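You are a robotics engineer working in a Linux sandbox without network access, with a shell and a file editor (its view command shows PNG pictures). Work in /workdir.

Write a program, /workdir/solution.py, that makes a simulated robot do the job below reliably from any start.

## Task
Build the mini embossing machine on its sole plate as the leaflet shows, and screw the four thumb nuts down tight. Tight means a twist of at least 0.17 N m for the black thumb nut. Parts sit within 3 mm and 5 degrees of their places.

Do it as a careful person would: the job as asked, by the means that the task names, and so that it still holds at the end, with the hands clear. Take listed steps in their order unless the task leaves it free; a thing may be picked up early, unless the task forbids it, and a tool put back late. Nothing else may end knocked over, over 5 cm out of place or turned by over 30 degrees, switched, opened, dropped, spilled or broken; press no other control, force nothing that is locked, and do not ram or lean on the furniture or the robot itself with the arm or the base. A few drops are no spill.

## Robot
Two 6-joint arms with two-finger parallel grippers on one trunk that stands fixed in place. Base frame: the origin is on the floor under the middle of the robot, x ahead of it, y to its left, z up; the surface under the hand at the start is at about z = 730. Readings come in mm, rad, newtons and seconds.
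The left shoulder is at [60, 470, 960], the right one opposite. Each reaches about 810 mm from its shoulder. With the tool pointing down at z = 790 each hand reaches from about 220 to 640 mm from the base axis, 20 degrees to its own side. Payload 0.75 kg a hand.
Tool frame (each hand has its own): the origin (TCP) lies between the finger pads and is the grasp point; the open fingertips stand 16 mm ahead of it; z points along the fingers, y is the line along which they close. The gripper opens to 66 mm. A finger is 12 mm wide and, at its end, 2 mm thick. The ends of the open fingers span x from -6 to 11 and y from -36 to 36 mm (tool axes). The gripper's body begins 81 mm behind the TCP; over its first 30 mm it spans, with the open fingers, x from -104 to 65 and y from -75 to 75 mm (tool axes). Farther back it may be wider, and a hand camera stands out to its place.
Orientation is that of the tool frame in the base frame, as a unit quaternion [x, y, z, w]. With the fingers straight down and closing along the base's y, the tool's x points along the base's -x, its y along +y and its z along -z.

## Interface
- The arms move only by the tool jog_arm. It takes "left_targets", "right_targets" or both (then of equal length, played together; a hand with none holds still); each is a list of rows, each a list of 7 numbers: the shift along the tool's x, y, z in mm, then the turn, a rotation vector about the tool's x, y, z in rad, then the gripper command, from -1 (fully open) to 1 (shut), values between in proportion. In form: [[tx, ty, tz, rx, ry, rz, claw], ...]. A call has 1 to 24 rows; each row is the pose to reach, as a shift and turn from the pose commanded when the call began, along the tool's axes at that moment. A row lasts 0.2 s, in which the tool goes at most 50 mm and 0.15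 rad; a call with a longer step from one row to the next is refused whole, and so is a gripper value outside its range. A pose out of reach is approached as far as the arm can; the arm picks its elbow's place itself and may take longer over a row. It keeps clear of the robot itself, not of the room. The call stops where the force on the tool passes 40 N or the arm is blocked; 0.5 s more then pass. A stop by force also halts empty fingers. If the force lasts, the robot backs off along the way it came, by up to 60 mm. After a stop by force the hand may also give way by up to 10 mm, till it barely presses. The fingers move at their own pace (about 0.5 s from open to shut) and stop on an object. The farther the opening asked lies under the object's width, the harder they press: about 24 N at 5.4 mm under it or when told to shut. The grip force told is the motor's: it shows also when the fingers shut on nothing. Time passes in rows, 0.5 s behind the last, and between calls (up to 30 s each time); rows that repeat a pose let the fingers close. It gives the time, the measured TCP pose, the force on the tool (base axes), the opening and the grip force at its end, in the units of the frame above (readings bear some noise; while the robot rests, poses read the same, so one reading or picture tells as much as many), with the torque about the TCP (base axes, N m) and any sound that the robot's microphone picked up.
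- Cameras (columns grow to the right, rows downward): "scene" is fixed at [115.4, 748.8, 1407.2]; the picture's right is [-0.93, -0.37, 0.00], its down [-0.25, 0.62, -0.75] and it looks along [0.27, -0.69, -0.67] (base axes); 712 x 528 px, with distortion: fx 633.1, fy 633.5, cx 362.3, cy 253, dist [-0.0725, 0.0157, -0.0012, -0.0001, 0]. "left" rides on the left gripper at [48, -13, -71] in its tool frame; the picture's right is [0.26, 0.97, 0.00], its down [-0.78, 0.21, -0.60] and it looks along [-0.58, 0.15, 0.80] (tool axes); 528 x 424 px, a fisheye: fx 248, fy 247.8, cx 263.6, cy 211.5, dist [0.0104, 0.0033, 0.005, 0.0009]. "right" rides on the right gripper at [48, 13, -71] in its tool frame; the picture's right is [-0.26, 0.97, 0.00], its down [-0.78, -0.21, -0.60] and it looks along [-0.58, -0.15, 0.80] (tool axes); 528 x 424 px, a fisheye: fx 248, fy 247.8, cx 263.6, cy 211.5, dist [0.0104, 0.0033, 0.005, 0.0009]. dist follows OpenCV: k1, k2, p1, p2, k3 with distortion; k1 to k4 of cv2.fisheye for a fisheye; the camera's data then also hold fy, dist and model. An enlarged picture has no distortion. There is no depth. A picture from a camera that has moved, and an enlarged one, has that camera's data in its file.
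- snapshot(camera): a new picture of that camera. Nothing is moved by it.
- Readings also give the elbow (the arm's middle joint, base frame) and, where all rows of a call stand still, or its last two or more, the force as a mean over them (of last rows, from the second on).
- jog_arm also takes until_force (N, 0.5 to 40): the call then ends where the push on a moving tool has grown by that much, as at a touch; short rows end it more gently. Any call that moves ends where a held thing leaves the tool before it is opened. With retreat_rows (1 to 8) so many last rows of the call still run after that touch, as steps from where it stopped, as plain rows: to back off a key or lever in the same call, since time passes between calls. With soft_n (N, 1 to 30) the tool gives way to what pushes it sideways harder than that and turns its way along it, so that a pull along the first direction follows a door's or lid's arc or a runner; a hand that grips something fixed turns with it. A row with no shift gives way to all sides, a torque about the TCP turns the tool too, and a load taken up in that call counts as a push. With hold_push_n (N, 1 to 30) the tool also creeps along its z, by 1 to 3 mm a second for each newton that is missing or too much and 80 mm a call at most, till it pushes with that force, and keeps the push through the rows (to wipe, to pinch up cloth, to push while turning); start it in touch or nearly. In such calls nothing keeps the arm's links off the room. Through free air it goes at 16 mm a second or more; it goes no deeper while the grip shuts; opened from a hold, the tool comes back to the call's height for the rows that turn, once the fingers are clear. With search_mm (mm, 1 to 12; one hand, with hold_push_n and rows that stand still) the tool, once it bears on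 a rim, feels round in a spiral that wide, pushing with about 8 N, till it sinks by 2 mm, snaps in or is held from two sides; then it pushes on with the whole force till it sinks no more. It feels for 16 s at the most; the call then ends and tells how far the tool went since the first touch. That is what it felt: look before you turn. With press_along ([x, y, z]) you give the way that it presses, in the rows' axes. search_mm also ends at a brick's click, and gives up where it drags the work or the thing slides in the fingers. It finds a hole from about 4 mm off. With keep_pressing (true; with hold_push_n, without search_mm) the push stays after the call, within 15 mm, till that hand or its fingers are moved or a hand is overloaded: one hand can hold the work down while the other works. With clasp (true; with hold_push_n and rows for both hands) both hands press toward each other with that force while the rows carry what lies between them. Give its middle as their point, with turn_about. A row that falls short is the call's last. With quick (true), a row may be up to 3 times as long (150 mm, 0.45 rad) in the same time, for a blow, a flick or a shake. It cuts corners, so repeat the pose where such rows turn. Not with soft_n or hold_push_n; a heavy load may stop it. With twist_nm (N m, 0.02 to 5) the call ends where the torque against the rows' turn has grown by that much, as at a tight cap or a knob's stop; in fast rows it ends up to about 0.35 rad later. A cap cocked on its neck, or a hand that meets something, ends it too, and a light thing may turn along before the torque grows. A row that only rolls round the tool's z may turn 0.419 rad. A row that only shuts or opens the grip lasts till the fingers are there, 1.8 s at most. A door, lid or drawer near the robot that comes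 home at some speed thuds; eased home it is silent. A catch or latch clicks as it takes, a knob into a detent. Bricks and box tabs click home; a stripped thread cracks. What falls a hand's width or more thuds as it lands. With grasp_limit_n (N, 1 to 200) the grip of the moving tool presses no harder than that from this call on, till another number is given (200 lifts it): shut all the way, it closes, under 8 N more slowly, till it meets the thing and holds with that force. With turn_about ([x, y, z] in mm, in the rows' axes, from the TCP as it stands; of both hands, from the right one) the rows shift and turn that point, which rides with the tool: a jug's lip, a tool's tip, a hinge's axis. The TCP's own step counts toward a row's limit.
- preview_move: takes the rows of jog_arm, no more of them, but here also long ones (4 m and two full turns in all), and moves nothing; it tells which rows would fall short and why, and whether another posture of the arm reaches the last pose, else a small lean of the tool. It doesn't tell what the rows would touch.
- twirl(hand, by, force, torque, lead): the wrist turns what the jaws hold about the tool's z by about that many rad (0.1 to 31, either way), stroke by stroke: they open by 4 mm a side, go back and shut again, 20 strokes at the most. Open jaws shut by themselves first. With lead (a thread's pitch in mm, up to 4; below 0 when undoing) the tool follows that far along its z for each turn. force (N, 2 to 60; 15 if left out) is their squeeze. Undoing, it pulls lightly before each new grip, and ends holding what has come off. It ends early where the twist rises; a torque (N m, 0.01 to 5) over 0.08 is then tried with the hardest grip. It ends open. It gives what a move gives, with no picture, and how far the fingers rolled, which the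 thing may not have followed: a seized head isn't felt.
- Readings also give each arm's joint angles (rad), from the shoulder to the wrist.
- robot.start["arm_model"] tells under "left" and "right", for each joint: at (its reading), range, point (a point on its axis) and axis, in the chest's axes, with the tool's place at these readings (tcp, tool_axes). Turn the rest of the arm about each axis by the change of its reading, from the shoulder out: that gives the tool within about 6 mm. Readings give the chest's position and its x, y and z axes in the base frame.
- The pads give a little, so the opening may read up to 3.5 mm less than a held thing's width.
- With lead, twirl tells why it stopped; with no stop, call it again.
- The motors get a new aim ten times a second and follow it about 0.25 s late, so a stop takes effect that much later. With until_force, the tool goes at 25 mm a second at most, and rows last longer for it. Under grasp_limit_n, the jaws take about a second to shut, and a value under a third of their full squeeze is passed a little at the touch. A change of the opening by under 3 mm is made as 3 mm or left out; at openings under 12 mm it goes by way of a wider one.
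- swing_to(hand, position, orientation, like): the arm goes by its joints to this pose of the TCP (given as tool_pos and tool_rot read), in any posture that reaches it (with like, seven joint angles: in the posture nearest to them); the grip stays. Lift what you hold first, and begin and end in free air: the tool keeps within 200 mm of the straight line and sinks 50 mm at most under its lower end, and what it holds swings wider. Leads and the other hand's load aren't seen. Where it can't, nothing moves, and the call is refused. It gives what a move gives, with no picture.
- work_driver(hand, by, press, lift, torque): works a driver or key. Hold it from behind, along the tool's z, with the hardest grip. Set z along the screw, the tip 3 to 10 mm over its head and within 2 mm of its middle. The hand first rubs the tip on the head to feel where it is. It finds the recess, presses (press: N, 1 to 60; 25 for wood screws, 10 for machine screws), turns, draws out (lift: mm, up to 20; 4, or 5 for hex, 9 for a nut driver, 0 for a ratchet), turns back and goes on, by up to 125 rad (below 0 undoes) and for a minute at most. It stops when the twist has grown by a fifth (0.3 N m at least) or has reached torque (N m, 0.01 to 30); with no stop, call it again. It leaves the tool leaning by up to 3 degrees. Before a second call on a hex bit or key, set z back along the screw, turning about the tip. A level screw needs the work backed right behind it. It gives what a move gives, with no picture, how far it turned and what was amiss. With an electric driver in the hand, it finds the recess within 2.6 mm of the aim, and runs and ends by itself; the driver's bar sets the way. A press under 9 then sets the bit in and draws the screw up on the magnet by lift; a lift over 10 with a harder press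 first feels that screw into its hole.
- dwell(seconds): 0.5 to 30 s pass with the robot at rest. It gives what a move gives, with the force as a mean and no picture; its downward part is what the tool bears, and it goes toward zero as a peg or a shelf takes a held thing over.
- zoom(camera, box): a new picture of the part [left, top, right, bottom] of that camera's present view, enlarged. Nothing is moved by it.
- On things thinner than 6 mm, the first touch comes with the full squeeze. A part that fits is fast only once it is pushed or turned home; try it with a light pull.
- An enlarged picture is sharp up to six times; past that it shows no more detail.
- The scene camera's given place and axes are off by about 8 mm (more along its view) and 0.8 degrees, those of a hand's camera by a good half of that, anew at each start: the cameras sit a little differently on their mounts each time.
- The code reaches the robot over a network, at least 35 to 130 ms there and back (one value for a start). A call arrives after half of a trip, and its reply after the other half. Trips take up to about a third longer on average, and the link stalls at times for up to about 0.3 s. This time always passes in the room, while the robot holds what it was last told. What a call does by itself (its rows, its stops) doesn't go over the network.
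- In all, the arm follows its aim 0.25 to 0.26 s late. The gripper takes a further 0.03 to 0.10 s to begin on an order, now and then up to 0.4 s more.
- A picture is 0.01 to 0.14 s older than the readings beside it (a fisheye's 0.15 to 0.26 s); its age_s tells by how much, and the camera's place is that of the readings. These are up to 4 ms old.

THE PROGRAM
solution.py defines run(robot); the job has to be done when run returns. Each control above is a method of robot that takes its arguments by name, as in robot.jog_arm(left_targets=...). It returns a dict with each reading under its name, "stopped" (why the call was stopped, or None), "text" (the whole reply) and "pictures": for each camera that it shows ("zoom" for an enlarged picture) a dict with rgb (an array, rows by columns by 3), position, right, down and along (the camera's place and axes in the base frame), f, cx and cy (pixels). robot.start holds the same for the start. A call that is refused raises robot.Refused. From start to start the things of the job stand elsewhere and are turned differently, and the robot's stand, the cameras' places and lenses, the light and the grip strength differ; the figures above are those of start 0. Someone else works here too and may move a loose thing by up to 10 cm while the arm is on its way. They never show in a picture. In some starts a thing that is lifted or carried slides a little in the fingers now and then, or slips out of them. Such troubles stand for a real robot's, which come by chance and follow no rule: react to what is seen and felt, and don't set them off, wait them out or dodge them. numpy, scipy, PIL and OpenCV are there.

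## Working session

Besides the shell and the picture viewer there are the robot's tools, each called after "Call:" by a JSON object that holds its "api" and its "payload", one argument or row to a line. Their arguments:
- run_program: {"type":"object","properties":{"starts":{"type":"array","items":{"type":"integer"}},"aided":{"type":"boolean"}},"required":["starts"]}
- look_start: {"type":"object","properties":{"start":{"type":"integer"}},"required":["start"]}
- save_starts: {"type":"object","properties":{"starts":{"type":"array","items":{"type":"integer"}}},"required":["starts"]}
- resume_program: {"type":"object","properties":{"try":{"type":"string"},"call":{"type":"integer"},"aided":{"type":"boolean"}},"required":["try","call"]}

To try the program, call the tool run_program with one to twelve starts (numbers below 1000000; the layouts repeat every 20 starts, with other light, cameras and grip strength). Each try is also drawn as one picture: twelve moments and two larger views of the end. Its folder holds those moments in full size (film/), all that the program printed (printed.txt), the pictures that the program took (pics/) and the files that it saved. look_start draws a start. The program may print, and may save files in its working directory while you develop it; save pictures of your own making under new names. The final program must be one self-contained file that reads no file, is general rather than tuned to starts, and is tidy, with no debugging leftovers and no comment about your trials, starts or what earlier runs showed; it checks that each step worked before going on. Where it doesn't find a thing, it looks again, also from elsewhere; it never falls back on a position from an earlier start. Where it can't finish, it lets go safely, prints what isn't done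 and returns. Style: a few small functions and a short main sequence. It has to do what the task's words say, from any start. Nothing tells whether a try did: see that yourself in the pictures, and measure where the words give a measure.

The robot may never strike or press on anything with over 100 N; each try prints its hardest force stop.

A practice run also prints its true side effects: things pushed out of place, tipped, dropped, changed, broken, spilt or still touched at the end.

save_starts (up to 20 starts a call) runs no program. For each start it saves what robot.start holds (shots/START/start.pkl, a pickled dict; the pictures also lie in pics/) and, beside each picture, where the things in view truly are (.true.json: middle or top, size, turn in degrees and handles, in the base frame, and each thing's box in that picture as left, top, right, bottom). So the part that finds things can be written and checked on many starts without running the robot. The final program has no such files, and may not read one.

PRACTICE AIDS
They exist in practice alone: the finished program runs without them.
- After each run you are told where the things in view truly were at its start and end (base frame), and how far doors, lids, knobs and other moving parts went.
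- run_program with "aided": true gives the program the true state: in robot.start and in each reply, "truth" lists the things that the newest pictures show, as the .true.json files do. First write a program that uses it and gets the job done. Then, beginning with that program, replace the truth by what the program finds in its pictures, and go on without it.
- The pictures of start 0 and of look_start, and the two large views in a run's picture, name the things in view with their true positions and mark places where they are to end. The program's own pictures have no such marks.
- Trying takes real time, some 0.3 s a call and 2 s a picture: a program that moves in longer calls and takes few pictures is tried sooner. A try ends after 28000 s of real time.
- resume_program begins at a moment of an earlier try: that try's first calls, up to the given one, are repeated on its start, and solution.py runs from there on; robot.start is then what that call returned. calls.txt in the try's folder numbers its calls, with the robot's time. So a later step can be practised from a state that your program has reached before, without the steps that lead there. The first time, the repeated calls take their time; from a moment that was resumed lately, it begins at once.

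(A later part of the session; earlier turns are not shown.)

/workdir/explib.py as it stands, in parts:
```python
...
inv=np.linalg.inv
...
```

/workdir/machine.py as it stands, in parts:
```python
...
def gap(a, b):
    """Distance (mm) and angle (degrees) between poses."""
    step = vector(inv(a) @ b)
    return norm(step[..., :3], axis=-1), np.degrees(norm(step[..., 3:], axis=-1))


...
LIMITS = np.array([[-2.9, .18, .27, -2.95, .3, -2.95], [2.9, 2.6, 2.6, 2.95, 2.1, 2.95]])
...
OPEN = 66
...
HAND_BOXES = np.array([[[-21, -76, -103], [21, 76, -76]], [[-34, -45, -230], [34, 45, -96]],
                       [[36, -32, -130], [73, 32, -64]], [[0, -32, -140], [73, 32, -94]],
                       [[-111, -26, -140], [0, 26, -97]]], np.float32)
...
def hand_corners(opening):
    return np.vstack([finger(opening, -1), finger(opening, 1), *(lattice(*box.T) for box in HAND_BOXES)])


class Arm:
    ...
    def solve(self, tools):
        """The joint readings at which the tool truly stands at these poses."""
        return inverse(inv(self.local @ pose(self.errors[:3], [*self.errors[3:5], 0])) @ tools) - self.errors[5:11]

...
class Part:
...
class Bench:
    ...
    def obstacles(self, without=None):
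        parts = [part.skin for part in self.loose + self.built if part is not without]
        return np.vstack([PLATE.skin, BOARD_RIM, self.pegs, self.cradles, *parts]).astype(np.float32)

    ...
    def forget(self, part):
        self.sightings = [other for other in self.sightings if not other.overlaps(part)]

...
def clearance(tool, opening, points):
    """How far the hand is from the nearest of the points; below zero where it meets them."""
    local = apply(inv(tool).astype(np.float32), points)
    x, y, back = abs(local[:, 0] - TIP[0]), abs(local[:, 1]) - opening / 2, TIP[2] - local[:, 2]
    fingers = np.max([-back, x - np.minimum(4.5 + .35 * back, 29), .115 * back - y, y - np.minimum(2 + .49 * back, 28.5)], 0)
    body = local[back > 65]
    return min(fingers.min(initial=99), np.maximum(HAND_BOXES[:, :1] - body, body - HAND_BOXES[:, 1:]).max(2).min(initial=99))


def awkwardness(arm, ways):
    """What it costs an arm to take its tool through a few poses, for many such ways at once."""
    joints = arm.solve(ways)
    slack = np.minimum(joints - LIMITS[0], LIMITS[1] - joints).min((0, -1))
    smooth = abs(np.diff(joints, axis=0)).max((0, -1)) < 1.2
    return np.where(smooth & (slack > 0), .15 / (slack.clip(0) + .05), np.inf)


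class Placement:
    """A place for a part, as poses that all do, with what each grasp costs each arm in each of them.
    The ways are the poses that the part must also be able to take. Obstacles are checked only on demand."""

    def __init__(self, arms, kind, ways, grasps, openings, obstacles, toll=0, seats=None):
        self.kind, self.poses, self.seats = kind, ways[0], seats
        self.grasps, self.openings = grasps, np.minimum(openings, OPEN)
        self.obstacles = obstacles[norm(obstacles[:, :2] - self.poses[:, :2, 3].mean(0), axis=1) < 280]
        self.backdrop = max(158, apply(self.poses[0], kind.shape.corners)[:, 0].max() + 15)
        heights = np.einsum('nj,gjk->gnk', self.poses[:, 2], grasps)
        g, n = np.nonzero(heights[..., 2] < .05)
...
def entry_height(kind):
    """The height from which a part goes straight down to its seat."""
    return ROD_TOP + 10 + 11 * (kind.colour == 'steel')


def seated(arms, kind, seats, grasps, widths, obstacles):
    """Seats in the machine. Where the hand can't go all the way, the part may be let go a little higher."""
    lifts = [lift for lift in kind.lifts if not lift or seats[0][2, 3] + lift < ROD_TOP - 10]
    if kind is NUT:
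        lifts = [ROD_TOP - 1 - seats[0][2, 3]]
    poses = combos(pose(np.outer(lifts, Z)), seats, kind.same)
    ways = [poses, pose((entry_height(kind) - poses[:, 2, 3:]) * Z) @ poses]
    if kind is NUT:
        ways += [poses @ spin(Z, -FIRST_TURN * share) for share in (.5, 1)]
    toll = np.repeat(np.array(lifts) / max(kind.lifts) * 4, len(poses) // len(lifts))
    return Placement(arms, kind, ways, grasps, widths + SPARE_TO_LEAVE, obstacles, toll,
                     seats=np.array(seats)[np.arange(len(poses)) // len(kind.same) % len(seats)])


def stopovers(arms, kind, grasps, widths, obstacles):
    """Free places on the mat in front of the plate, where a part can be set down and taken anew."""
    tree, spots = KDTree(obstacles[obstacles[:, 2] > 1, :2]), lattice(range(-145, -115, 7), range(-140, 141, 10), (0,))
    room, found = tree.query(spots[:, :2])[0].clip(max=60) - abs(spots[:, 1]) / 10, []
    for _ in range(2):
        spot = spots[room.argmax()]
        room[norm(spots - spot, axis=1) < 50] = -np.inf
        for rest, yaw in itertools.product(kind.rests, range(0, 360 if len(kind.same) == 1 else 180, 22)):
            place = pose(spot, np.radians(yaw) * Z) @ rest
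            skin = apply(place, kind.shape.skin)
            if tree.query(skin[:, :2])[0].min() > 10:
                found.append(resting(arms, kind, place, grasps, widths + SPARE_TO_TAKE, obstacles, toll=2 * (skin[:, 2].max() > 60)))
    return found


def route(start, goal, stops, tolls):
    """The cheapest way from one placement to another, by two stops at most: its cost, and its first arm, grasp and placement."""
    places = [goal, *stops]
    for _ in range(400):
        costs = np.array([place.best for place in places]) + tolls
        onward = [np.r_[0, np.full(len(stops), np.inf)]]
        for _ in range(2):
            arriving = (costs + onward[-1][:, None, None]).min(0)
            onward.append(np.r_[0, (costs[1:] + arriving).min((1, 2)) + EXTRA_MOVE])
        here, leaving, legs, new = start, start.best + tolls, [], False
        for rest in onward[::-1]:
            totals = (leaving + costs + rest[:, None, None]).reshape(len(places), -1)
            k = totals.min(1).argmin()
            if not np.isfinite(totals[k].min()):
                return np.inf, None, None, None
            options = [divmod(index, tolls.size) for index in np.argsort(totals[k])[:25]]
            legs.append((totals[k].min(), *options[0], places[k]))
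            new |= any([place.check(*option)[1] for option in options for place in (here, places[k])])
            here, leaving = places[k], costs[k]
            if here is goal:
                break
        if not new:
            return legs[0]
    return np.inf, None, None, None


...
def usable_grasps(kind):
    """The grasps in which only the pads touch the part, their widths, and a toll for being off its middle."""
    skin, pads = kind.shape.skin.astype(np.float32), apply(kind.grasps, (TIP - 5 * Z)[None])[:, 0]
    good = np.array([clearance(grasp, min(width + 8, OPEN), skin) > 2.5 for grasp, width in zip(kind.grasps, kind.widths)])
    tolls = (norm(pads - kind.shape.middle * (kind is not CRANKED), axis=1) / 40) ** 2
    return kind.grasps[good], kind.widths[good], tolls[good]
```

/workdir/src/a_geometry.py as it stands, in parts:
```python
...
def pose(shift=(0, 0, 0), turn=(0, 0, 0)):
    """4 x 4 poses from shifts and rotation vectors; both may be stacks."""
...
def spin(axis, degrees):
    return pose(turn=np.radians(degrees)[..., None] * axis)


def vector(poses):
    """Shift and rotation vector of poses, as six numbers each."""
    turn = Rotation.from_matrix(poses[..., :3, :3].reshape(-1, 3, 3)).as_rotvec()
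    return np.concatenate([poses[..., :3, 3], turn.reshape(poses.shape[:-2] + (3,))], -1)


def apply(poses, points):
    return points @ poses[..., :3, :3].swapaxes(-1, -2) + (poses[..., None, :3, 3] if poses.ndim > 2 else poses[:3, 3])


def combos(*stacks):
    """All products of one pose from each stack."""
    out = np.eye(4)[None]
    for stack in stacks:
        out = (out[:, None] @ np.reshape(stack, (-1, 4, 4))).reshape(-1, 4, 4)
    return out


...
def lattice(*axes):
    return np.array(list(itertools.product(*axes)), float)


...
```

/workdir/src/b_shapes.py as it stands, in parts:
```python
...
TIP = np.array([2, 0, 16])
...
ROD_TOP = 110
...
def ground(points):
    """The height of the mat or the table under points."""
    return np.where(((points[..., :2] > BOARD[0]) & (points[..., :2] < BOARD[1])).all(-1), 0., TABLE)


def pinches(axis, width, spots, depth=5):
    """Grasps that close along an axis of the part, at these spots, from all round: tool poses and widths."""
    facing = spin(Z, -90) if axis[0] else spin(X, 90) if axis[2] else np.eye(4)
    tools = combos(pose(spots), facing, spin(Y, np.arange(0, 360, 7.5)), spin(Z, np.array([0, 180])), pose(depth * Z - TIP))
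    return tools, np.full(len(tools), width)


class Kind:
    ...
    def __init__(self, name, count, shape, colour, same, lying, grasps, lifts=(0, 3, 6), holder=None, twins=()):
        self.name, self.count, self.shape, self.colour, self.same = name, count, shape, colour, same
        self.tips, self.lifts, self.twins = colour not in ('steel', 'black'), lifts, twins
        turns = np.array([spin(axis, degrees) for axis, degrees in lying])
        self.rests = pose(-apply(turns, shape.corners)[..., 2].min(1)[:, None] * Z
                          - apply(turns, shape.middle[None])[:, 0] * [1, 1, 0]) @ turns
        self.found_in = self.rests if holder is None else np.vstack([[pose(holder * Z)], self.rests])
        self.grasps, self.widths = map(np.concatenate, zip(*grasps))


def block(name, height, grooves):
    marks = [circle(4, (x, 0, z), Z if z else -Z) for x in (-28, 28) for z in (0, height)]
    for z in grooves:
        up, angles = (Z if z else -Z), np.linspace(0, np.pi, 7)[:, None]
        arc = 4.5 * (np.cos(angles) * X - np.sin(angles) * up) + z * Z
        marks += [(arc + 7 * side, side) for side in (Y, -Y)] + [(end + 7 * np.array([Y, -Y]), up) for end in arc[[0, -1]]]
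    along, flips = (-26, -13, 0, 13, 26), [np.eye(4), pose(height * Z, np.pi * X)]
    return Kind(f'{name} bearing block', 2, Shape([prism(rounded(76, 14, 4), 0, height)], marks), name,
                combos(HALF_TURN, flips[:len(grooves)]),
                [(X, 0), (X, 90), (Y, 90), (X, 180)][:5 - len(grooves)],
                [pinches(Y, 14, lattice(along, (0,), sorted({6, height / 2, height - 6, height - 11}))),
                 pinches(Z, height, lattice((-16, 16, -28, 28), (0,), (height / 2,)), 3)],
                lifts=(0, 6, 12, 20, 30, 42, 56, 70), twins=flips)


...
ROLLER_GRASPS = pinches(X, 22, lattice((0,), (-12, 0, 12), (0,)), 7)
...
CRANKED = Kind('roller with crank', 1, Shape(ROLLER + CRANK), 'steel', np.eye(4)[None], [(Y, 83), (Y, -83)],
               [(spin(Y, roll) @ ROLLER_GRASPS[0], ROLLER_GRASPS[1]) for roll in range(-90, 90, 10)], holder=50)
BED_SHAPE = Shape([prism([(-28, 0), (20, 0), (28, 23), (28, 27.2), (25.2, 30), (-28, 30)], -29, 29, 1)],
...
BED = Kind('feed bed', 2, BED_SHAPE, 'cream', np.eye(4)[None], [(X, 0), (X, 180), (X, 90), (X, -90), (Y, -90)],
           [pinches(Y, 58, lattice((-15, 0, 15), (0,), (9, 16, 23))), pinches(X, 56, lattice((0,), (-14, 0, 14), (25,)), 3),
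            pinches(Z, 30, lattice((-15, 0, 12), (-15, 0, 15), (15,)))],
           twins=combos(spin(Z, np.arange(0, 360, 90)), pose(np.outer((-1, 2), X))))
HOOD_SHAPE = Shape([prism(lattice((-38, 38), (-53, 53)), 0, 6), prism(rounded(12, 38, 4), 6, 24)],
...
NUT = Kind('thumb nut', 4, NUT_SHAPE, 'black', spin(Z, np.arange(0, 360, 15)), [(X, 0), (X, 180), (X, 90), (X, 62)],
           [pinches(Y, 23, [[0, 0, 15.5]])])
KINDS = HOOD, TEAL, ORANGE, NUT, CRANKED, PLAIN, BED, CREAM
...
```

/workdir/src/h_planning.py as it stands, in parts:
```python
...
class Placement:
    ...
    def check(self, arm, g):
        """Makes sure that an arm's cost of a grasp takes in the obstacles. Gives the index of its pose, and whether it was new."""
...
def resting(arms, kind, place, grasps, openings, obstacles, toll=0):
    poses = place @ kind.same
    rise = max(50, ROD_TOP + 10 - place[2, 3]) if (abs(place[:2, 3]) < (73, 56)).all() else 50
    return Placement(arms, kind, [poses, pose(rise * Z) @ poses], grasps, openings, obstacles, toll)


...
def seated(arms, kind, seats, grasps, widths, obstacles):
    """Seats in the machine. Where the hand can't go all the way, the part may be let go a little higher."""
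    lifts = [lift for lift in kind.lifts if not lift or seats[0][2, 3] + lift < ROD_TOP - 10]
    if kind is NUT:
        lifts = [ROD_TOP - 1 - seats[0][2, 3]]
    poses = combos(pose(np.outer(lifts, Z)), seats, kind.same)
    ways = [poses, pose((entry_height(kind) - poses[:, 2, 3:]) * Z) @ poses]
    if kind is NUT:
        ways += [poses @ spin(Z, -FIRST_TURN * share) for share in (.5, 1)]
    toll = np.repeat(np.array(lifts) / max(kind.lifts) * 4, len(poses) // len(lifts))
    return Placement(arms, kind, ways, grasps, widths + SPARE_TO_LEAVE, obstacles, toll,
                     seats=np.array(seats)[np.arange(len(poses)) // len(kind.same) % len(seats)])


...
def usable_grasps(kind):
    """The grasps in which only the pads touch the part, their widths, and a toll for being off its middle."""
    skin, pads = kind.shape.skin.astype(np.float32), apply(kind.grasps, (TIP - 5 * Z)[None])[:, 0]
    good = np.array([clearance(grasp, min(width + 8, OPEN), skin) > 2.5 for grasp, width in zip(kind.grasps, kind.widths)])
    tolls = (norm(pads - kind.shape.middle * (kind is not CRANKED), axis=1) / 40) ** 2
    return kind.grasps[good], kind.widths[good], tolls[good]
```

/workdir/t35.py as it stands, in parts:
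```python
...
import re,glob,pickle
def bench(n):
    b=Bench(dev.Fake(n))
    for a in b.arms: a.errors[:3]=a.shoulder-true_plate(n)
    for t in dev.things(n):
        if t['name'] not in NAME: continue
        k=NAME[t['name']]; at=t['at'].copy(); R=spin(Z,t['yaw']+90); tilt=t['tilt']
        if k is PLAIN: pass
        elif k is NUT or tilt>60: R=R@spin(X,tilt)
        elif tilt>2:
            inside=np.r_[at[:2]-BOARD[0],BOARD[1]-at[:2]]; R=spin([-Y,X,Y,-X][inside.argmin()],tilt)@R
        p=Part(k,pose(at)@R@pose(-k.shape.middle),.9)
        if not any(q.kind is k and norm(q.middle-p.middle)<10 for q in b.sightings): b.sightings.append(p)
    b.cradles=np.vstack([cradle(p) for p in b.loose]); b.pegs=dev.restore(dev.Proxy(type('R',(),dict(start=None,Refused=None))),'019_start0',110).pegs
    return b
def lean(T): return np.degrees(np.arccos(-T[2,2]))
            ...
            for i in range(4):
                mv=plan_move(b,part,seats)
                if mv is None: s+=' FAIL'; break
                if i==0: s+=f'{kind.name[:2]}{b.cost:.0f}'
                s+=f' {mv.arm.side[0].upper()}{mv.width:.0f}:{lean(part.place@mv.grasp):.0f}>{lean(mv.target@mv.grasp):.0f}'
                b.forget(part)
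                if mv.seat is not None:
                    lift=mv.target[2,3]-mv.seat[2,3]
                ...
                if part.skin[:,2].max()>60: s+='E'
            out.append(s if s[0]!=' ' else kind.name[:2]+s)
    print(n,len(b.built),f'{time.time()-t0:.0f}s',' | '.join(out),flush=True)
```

```bash
cd /workdir && export OPENBLAS_NUM_THREADS=1 && python3 - <<'E'
s=open('src/h_planning.py').read()
s=s.replace("toll = np.repeat(np.array(lifts) / max(kind.lifts) * 4,","toll = np.repeat((np.array(lifts) - lifts[0]) / kind.lifts[-1] * 5,")
open('src/h_planning.py','w').write(s)
s=open('t35.py').read()
s=s.replace("if mv is None: s+=' FAIL'; break","""if mv is None:
                    G,W,T=usable_grasps(kind); st=resting(b.arms,kind,part.place,G,W+14,b.obstacles(part)); r=np.isfinite(st.best).sum()
                    for a,g in np.argwhere(np.isfinite(st.best)): st.check(a,g)
                    s+=f' FAIL({part.middle.round()},tilt{np.degrees(np.arccos(part.place[2,2])):.0f},reach{r},free{np.isfinite(st.best).sum()})'
                    b.forget(part); b.built.append(Part(kind,seats.pop())); break""")
s=s.replace("' | '.join(out)","' | '.join(o for o in out if V or 'FAIL' in o or len(o.split())>2)").replace("def bench(n)","V=os.environ.get('V')\ndef bench(n)")
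open('t35.py','w').write(s)
E
python3 dev.py; (timeout 550 python3 t35.py 0 1 2 3 4 5 6 7 8 9 > tmp/a.txt & sleep 3; timeout 550 python3 t35.py 10 11 12 13 14 15 16 17 18 19 > tmp/b.txt; wait); cat tmp/a.txt tmp/b.txt
```

```text
0 15 10s fe15 L56:0>0 L56:8>8^6
1 15 7s te FAIL([112.   4.  10.],tilt0,reach0,free0) | fe FAIL([116. 275.  15.],tilt0,reach163,free104) | cr FAIL([75. 80. 21.],tilt0,reach508,free0) | th FAIL([ -76. -417.   -7.],tiltnan,reach0,free0) | th FAIL([  26. -387.   -5.],tilt90,reach46,free0) | th6 R23:8>7 L23:15>15
2 15 6s te FAIL([ 45. -85.  10.],tilt0,reach298,free0) | fe FAIL([ 11. 280.  15.],tilt0,reach277,free241) | cr FAIL([124.  45.  21.],tilt0,reach0,free0) | or FAIL([163. 243. -10.],tilt90,reach0,free0) | th6 R23:8>7 L23:15>15 | th7 R23:8>8 L23:30>30
3 15 8s fe FAIL([  0. 188.  15.],tilt0,reach263,free195) | cr7 L14:23>23 R14:0>0 | or6 L14:8>8 R14:0>0^6 | th FAIL([-138. -434.   -7.],tilt180,reach0,free0)
4 15 7s fe7 L56:22>22 R58:15>15 | fe FAIL([-51. 299.  15.],tiltnan,reach297,free270) | cr8 L14:38>38 R14:8>8 | th FAIL([  62. -449.   -7.],tilt180,reach0,free0)
5 15 6s te FAIL([ 165. -272.  -10.],tilt90,reach76,free0) | fe FAIL([-32. 266.  15.],tilt0,reach274,free263) | th FAIL([ -33. -428.   -7.],tilt180,reach0,free0)
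6 15 7s te FAIL([ 159. -303.   -7.],tilt0,reach400,free0) | fe FAIL([-137.  388.   10.],tilt20,reach162,free149) | cr FAIL([126. 129.  21.],tilt0,reach86,free0) | th FAIL([ -64. -417.   -7.],tilt180,reach0,free0)
7 15 5s te FAIL([ 161. -301.  -10.],tilt90,reach0,free0) | fe FAIL([-128.  334.   15.],tiltnan,reach293,free289) | cr7 L14:7>8 R14:22>22 | th6 R23:8>7 L23:15>15 | th7 R23:7>7 L23:30>30
8 15 10s fe7 L58:8>8 R58:8>8 | or6 L14:15>15 R14:0>0^6
9 15 5s fe FAIL([-117.  325.   15.],tilt0,reach285,free270) | th7 R23:15>13 L23:32>30 | th7 R23:8>8 L23:30>30
10 15 7s te FAIL([  61. -122.   10.],tilt0,reach322,free0) | fe FAIL([119. 280.  15.],tilt0,reach163,free156) | th6 R23:7>7 L23:15>15 | th7 R23:8>8 L23:30>30
11 15 6s fe FAIL([113. 294.  15.],tilt0,reach253,free139) | cr FAIL([122. 118.   7.],tilt90,reach0,free0) | th6 R23:8>8 L23:15>15
12 15 8s fe FAIL([124. 290.  15.],tilt0,reach195,free131) | or6 L14:8>8 R14:0>0^6
13 15 5s fe FAIL([-26. 345.  15.],tilt0,reach272,free258) | th6 R23:15>15 L23:15>15 | th7 R23:0>0 L23:30>30
14 15 5s te FAIL([ 82. -93.  10.],tilt0,reach0,free0) | fe FAIL([ 56. 349.  15.],tilt0,reach271,free256) | th6 R23:15>15 L23:15>15 | th7 R23:0>0 L23:30>30
15 15 8s te FAIL([ 26. -78.  10.],tilt0,reach410,free0) | fe FAIL([ 45. 335.  15.],tilt0,reach323,free309) | th7 R23:15>13 R23:39>22 | th6 R23:8>8 L23:15>15
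16 15 5s fe FAIL([ 55. 331.  15.],tilt0,reach278,free214) | or FAIL([160. 317.  -5.],tilt0,reach0,free0) | th7 R23:7>7 L23:15>15 | th7 R23:8>8 L23:30>30
17 15 6s fe FAIL([ 21. 257.  15.],tilt0,reach322,free269) | th FAIL([  28. -482.   -7.],tilt180,reach0,free0) | th FAIL([-170. -417.   -7.],tilt180,reach0,free0)
18 15 6s te FAIL([  97. -106.   10.],tilt0,reach0,free0) | fe FAIL([ 38. 287.  15.],tilt0,reach239,free204) | cr FAIL([ 56. 103.  21.],tiltnan,reach144,free0) | or7 L14:7>8 R14:8>8^6 | th10 R23:19>13 L23:24>38
19 15 5s fe FAIL([157. 306.   8.],tilt19,reach83,free58) | th6 R23:8>7 L23:15>15 | th7 R23:0>0 L23:30>30/workdir/t35.py:34: RuntimeWarning: invalid value encountered in arccos
  s+=f' FAIL({part.middle.round()},tilt{np.degrees(np.arccos(part.place[2,2])):.0f},reach{r},free{np.isfinite(st.best).sum()})'
/workdir/t35.py:21: RuntimeWarning: invalid value encountered in arccos
  def lean(T): return np.degrees(np.arccos(-T[2,2]))
/workdir/t35.py:21: RuntimeWarning: invalid value encountered in arccos
  def lean(T): return np.degrees(np.arccos(-T[2,2]))
/workdir/t35.py:34: RuntimeWarning: invalid value encountered in arccos
  s+=f' FAIL({part.middle.round()},tilt{np.degrees(np.arccos(part.place[2,2])):.0f},reach{r},free{np.isfinite(st.best).sum()})'
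```

```bash
cd /workdir && export OPENBLAS_NUM_THREADS=1 && cat > src/h_planning.py <<'E'


# ---------------------------------------------------------------- planning

EXTRA_MOVE = 4
FIRST_TURN = 90
PAD = TIP - 5 * Z
SKEWS = lattice((-24, -12, 0, 12, 24), (0,), (-30, -15, 0, 15, 30))
Hold = collections.namedtuple('Hold', 'tool opening place seat')


def clearance(tool, opening, points):
    """How far the hand is from the nearest of the points; below zero where it meets them."""
    local = apply(inv(tool).astype(np.float32), points)
    x, y, back = abs(local[:, 0] - TIP[0]), abs(local[:, 1]) - opening / 2, TIP[2] - local[:, 2]
    fingers = np.max([-back, x - np.minimum(4.5 + .35 * back, 29), .115 * back - y, y - np.minimum(2 + .49 * back, 28.5)], 0)
    body = local[back > 65]
    return min(fingers.min(initial=99), np.maximum(HAND_BOXES[:, :1] - body, body - HAND_BOXES[:, 1:]).max(2).min(initial=99))


@functools.cache
def usable_grasps(kind):
    """The grasps in which only the pads touch the part, their widths, and a toll for being off its middle."""
    skin, pads = kind.shape.skin.astype(np.float32), apply(kind.grasps, PAD[None])[:, 0]
    good = np.array([clearance(grasp, min(width + 8, OPEN), skin) > 2.5 for grasp, width in zip(kind.grasps, kind.widths)])
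    tolls = (norm(pads - kind.shape.middle * (kind is not CRANKED), axis=1) / 40) ** 2 + kind.tolls
    return kind.grasps[good], kind.widths[good], tolls[good]


def awkwardness(arm, ways):
    """What it costs an arm to take its tool through a few poses, for many such ways at once."""
    joints = arm.solve(ways)
    slack = np.minimum(joints - LIMITS[0], LIMITS[1] - joints).min((0, -1))
    smooth = abs(np.diff(joints, axis=0)).max((0, -1)) < 1.2
    return np.where(smooth & (slack > 0), .15 / (slack.clip(0) + .05), np.inf)


class Placement:
    """A place for a part, as poses that all do, with what each grasp costs each arm in each of them.
    The ways are further poses that the part must be able to take. Obstacles are checked only on demand."""

    def __init__(self, arms, ways, grasps, obstacles, spares, toll=0, skews=np.eye(4), seats=None):
        self.poses, (self.grasps, self.widths, _), self.spares, self.seats = ways[0], grasps, spares, seats
        self.skews = np.broadcast_to(skews, self.poses.shape)
        self.obstacles = obstacles[norm(obstacles[:, :2] - self.poses[:, :2, 3].mean(0), axis=1) < 280]
        self.backdrop = max(162, self.poses[0, 0, 3] + 45)
        heights = (self.poses[:, None, 2:3] @ self.grasps @ self.skews[:, None])[:, :, 0]
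        n, g = np.nonzero(heights[..., 2] < .05)
        lowest = (heights[n, g, :3] @ hand_corners(self.widths.min()).T).min(1) + heights[n, g, 3]
        n, g = (index[lowest > ground(self.poses[:, :3, 3]).min()] for index in (n, g))
        posture = 3 * (1 + heights[n, g, 2]) + .5 * (-heights[n, g, 0]).clip(0) + np.broadcast_to(toll, len(self.poses))[n]
        tools = np.array(ways)[:, n] @ (self.grasps[g] @ self.skews[n])
        self.costs = np.full((len(arms), len(self.grasps), len(self.poses)), np.inf, np.float32)
        self.costs[:, g, n] = [awkwardness(arm, tools) + posture for arm in arms]
        self.best, self.holds = self.costs.min(2), {}

    def room(self, tool, opening):
        corners = apply(tool, hand_corners(opening))
        room = min(1 + 1.5 * (corners[:, 2] - ground(corners)).min(), (self.backdrop + .3 * corners[:, 2] - corners[:, 0]).min(), 9)
        return room if room < 1 else min(room, clearance(tool, opening, self.obstacles[self.obstacles[:, 2] > corners[:, 2].min() - 9]))

    def hold(self, arm, g):
        """An arm's best hold with a grasp, now with the obstacles taken into its cost."""
        while np.isfinite(self.best[arm, g]) and (g, n := self.costs[arm, g].argmin()) not in self.holds:
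            tool = self.poses[n] @ self.grasps[g] @ self.skews[n]
            room, opening = max(((self.room(tool, opening), opening) for opening in np.minimum(self.widths[g] + self.spares, OPEN)),
                                key=lambda entry: entry[0])
            self.costs[:, g, n] += 8 / (room + 1) - .8 if room > 1 else np.inf
            self.holds[g, n] = Hold(tool, opening, self.poses[n], None if self.seats is None else self.seats[n])
            self.best[:, g] = self.costs[:, g].min(1)
        return self.holds.get((g, self.costs[arm, g].argmin()))


def lying(arms, part, grasps, obstacles, skews=np.zeros((1, 3))):
    """Where a part lies. Fingers that come at a skew turn it as they shut."""
    poses = np.repeat(part.place @ part.kind.same, len(skews), axis=0)
    skews = np.tile(skews, (len(part.kind.same), 1))
    rise = max(50, ROD_TOP + 10 - part.skin[:, 2].min()) if (abs(part.middle[:2]) < (73, 56)).all() else 50
    return Placement(arms, [poses, pose(rise * Z) @ poses], grasps, np.vstack([obstacles, part.skin], dtype=np.float32),
                     np.array([10, 18, 30][:2 + skews.any()]), norm(skews, axis=1) / 6, pose(PAD, np.radians(skews)) @ pose(-PAD))


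def entry_height(kind):
    """The height from which a part goes straight down to its seat."""
    return ROD_TOP + 10 + 11 * (kind.colour == 'steel')


def seated(arms, kind, seats, grasps, obstacles):
    """Seats in the machine. Where the hand can't go all the way, the part may be let go a little higher."""
    lifts = np.array([lift for lift in kind.lifts if lift == kind.lifts[0] or seats[0][2, 3] + lift < ROD_TOP - 10])
    poses = combos(pose(np.outer(lifts, Z)), seats, kind.same)
    ways = [poses, pose((entry_height(kind) - poses[:, 2, 3:]) * Z) @ poses]
    if kind is NUT:
        ways += [poses @ spin(Z, -FIRST_TURN * share) for share in (.5, 1)]
    toll = np.repeat((lifts - lifts[0]) / kind.lifts[-1] * 6, len(poses) // len(lifts))
    return Placement(arms, ways, grasps, obstacles, np.array([6]), toll, seats=combos([np.eye(4)] * len(lifts), seats, kind.same))


def stopovers(arms, kind, grasps, obstacles):
    """Free places on the mat in front of the plate, where a part can be set down and taken anew."""
    tree, spots = KDTree(obstacles[obstacles[:, 2] > 1, :2]), lattice(range(-145, -115, 7), range(-140, 141, 10), (0,))
    room, found = tree.query(spots[:, :2])[0].clip(max=60) - abs(spots[:, 1]) / 10, []
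    for _ in range(2):
        spot = spots[room.argmax()]
        room[norm(spots - spot, axis=1) < 50] = -np.inf
        for rest, yaw in itertools.product(kind.rests, range(0, 360, 30)):
            poses = pose(spot, np.radians(yaw) * Z) @ rest @ kind.same
            skin = apply(poses[0], kind.shape.skin)
            if tree.query(skin[:, :2])[0].min() > 10 and not any(gap(poses, other.poses[0])[0].min() + gap(poses, other.poses[0])[1].min() < 1 for other in found):
                found.append(Placement(arms, [poses, pose(50 * Z) @ poses], grasps, obstacles, np.array([14]), 2 * (skin[:, 2].max() > 60)))
    return found


def route(start, goal, stops, tolls):
    """The cheapest way from one placement to another, by two stops at most: its cost, and its first arm, grasp and placement."""
    places = [goal, *stops]
    for _ in range(1000):
        costs, known = np.array([place.best for place in places]) + tolls, sum(len(place.holds) for place in [start, *places])
        onward = [np.r_[0, np.full(len(stops), np.inf)]]
        for _ in range(2):
            arriving = (costs + onward[-1][:, None, None]).min(0)
            onward.append(np.r_[0, (costs[1:] + arriving).min((1, 2)) + EXTRA_MOVE])
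        here, leaving, legs = start, start.best + tolls, []
        for rest in onward[::-1]:
            totals = (leaving + costs + rest[:, None, None]).reshape(len(places), -1)
            k = totals.min(1).argmin()
            options = [divmod(index, len(tolls)) for index in np.argsort(totals[k])[:25] if np.isfinite(totals[k, index])]
            if not options:
                return np.inf, None, None, None
            legs.append((totals[k].min(), *options[0], places[k]))
            for option in options:
                if places[k].hold(*option) and np.isfinite(places[k].best[option]):
                    here.hold(*option)
            here, leaving = places[k], costs[k]
            if here is goal:
                break
        if known == sum(len(place.holds) for place in [start, *places]):
            return legs[0]
    return np.inf, None, None, None


def plan_pick(bench, part, seats):
    """The arm, hold and grasp with which to take a part toward one of its seats, or None."""
    kind, obstacles, grasps = part.kind, bench.obstacles(without=part), usable_grasps(part.kind)
    start, goal = lying(bench.arms, part, grasps, obstacles), seated(bench.arms, kind, seats, grasps, obstacles)
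    cost, arm, g, place = route(start, goal, [], grasps[2])
    if cost > 2 * EXTRA_MOVE:
        stops = stopovers(bench.arms, kind, grasps, obstacles)
        cost, arm, g, place = route(start, goal, stops, grasps[2])
        if cost > 5 * EXTRA_MOVE and kind.tips:
            start = lying(bench.arms, part, grasps, obstacles, SKEWS)
            cost, arm, g, place = route(start, goal, stops, grasps[2])
    bench.dev = cost, place and place.hold(arm, g), place and grasps[1][g]  # DEV
    return place and (bench.arms[arm], start.hold(arm, g), grasps[0][g])
E
python3 - <<'E'
s=open('src/b_shapes.py').read()
s=s.replace('''def pinches(axis, width, spots, depth=5):
    """Grasps that close along an axis of the part, at these spots, from all round: tool poses and widths."""''','''def pinches(axis, width, spots, depth=5, toll=0):
    """Grasps that close along an axis of the part, at these spots, from all round: tool poses, widths and tolls."""''')
s=s.replace("return tools, np.full(len(tools), width)","return tools, np.full(len(tools), width), np.full(len(tools), toll)")
s=s.replace("self.grasps, self.widths = map","self.grasps, self.widths, self.tolls = map")
s=s.replace("""                 pinches(Z, height, lattice((-16, 16, -28, 28), (0,), (height / 2,)), 3)],""","""                 pinches(Y, 14, lattice((-32, 0, 32), (0,), (3, height - 3)), 3, toll=1),
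                 pinches(Z, height, lattice((-16, 16, -32, 32), (0,), (height / 2,)), 3),
                 pinches(Z, height, lattice((-16, 16, -33, 33), (-4, 4), (height / 2,)), 2, toll=1)],""")
s=s.replace("[(spin(Y, roll) @ ROLLER_GRASPS[0], ROLLER_GRASPS[1]) for","[(spin(Y, roll) @ ROLLER_GRASPS[0], *ROLLER_GRASPS[1:]) for")
s=s.replace("pinches(X, 56, lattice((0,), (-14, 0, 14), (25,)), 3),","pinches(X, 56, lattice((0,), (-14, 0, 14), (26,)), 2),")
s=s.replace("           twins=combos(spin(Z, np.arange(0, 360, 90))","           lifts=(0, 3, 6, 8, 10), twins=combos(spin(Z, np.arange(0, 360, 90))")
s=s.replace("[pinches(Y, 23, [[0, 0, 15.5]])])","[pinches(Y, 23, [[0, 0, 15.5]]), pinches(Y, 23, [[0, 0, 15.5]], 2, toll=.5), pinches(Y, 13, [[0, 0, 3.5]], 2, toll=.5)],\n           lifts=(7,))")
open('src/b_shapes.py','w').write(s)
s=open('t35.py').read()
a=s.index("                mv=plan_move"); b=s.index("            out.append")
s=s[:a]+'''                mv=plan_pick(b,part,seats)
                if mv is None:
                    s+=f' FAIL({part.middle.round()},tilt{lean(-part.place):.0f})'
                    b.forget(part); b.built.append(Part(kind,seats.pop())); break
                arm,take,grasp=mv; cost,put,width=b.dev; sk=np.degrees(vector(inv(take.place@grasp)@take.tool)[3:]).round()
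                if i==0: s+=f'{kind.name[:2]}{cost:.0f}'
                s+=f' {arm.side[0].upper()}{width:.0f}:{lean(take.tool):.0f}>{lean(put.tool):.0f}'+(f'sk{sk[0]:.0f},{sk[2]:.0f}o{take.opening:.0f}' if sk.any() else '')
                b.forget(part)
                if put.seat is not None:
                    lift=put.place[2,3]-put.seat[2,3]
                    if kind is not NUT and lift>.1: s+=f'^{lift:.0f}'
                    b.built.append(Part(kind,put.seat)); seats=[x for x in seats if norm((apply(x,kind.shape.middle)-b.built[-1].middle))>5]; break
                part=Part(kind,put.place,.9); b.sightings.append(part)
                if part.skin[:,2].max()>60: s+='E'
'''+s[b:]
s=s.replace("np.arccos(-T[2,2])","np.arccos(-T[2,2].clip(-1,1))").replace("or len(o.split())>2","or 'sk' in o or 'E' in o or int(o[2:].split()[0])>11")
open('t35.py','w').write(s)
E
python3 dev.py; (timeout 550 python3 t35.py 0 1 2 3 4 5 6 7 8 9 > tmp/a.txt & sleep 3; timeout 550 python3 t35.py 10 11 12 13 14 15 16 17 18 19 > tmp/b.txt; wait); cat tmp/a.txt tmp/b.txt
```

```text
0 15 12s fe12 L56:8>8 L56:15>15^6
1 15 30s te12 R14:53>52sk12,0o32 | cr10 L14:19>15sk-12,0o44 R14:22>22 | th17 R23:37>53 R23:8>21 L23:32>30
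2 15 19s te6 R14:19>15sk12,0o24^6 | or FAIL([163. 243. -10.],tilt90)
3 15 12s fe12 L56:8>8 R56:15>15^6 | th16 R23:45>45 R23:52>37
4 15 13s fe14 L56:22>22 R56:22>22^6 | th16 R23:38>53 R23:8>21 R23:39>23
5 15 11s te15 R20:8>90^70 | th16 R23:38>53 R23:8>21 R23:39>22
6 15 11s cr5 L14:32>30sk12,-0o44 | th16 R23:37>53 R23:8>21 R23:39>22
7 15 11s te25 R20:32>68sk24,0o30E L14:45>45
8 15 13s 
9 15 8s fe12 L56:45>45^8
10 15 11s te13 R14:23>23 R14:22>22^6
11 15 19s cr20 L42:12>0sk12,0o60 R42:8>90^42
12 15 10s fe13 L56:15>15 R56:15>15^6
13 15 10s fe16 L56:0>0 L56:38>38^8
14 15 16s te8 R14:28>15sk24,-0o32^6 | fe16 L56:0>0 L56:38>38^8
15 15 24s te7 R14:14>8sk12,0o32^6
16 15 10s fe16 L56:0>0 L56:38>38^8 | or6 L14:19>15sk12,0o32
17 15 13s th16 R23:38>53 R23:8>21 R23:39>22 | th16 R23:38>53 R23:8>21 R23:32>30
18 15 21s te7 R14:14>8sk-12,0o32 | fe15 L58:15>15 R56:38>38^6 | cr9 L14:25>23sk-12,0o32 R14:15>15
19 15 8s fe13 L56:38>45^8
```

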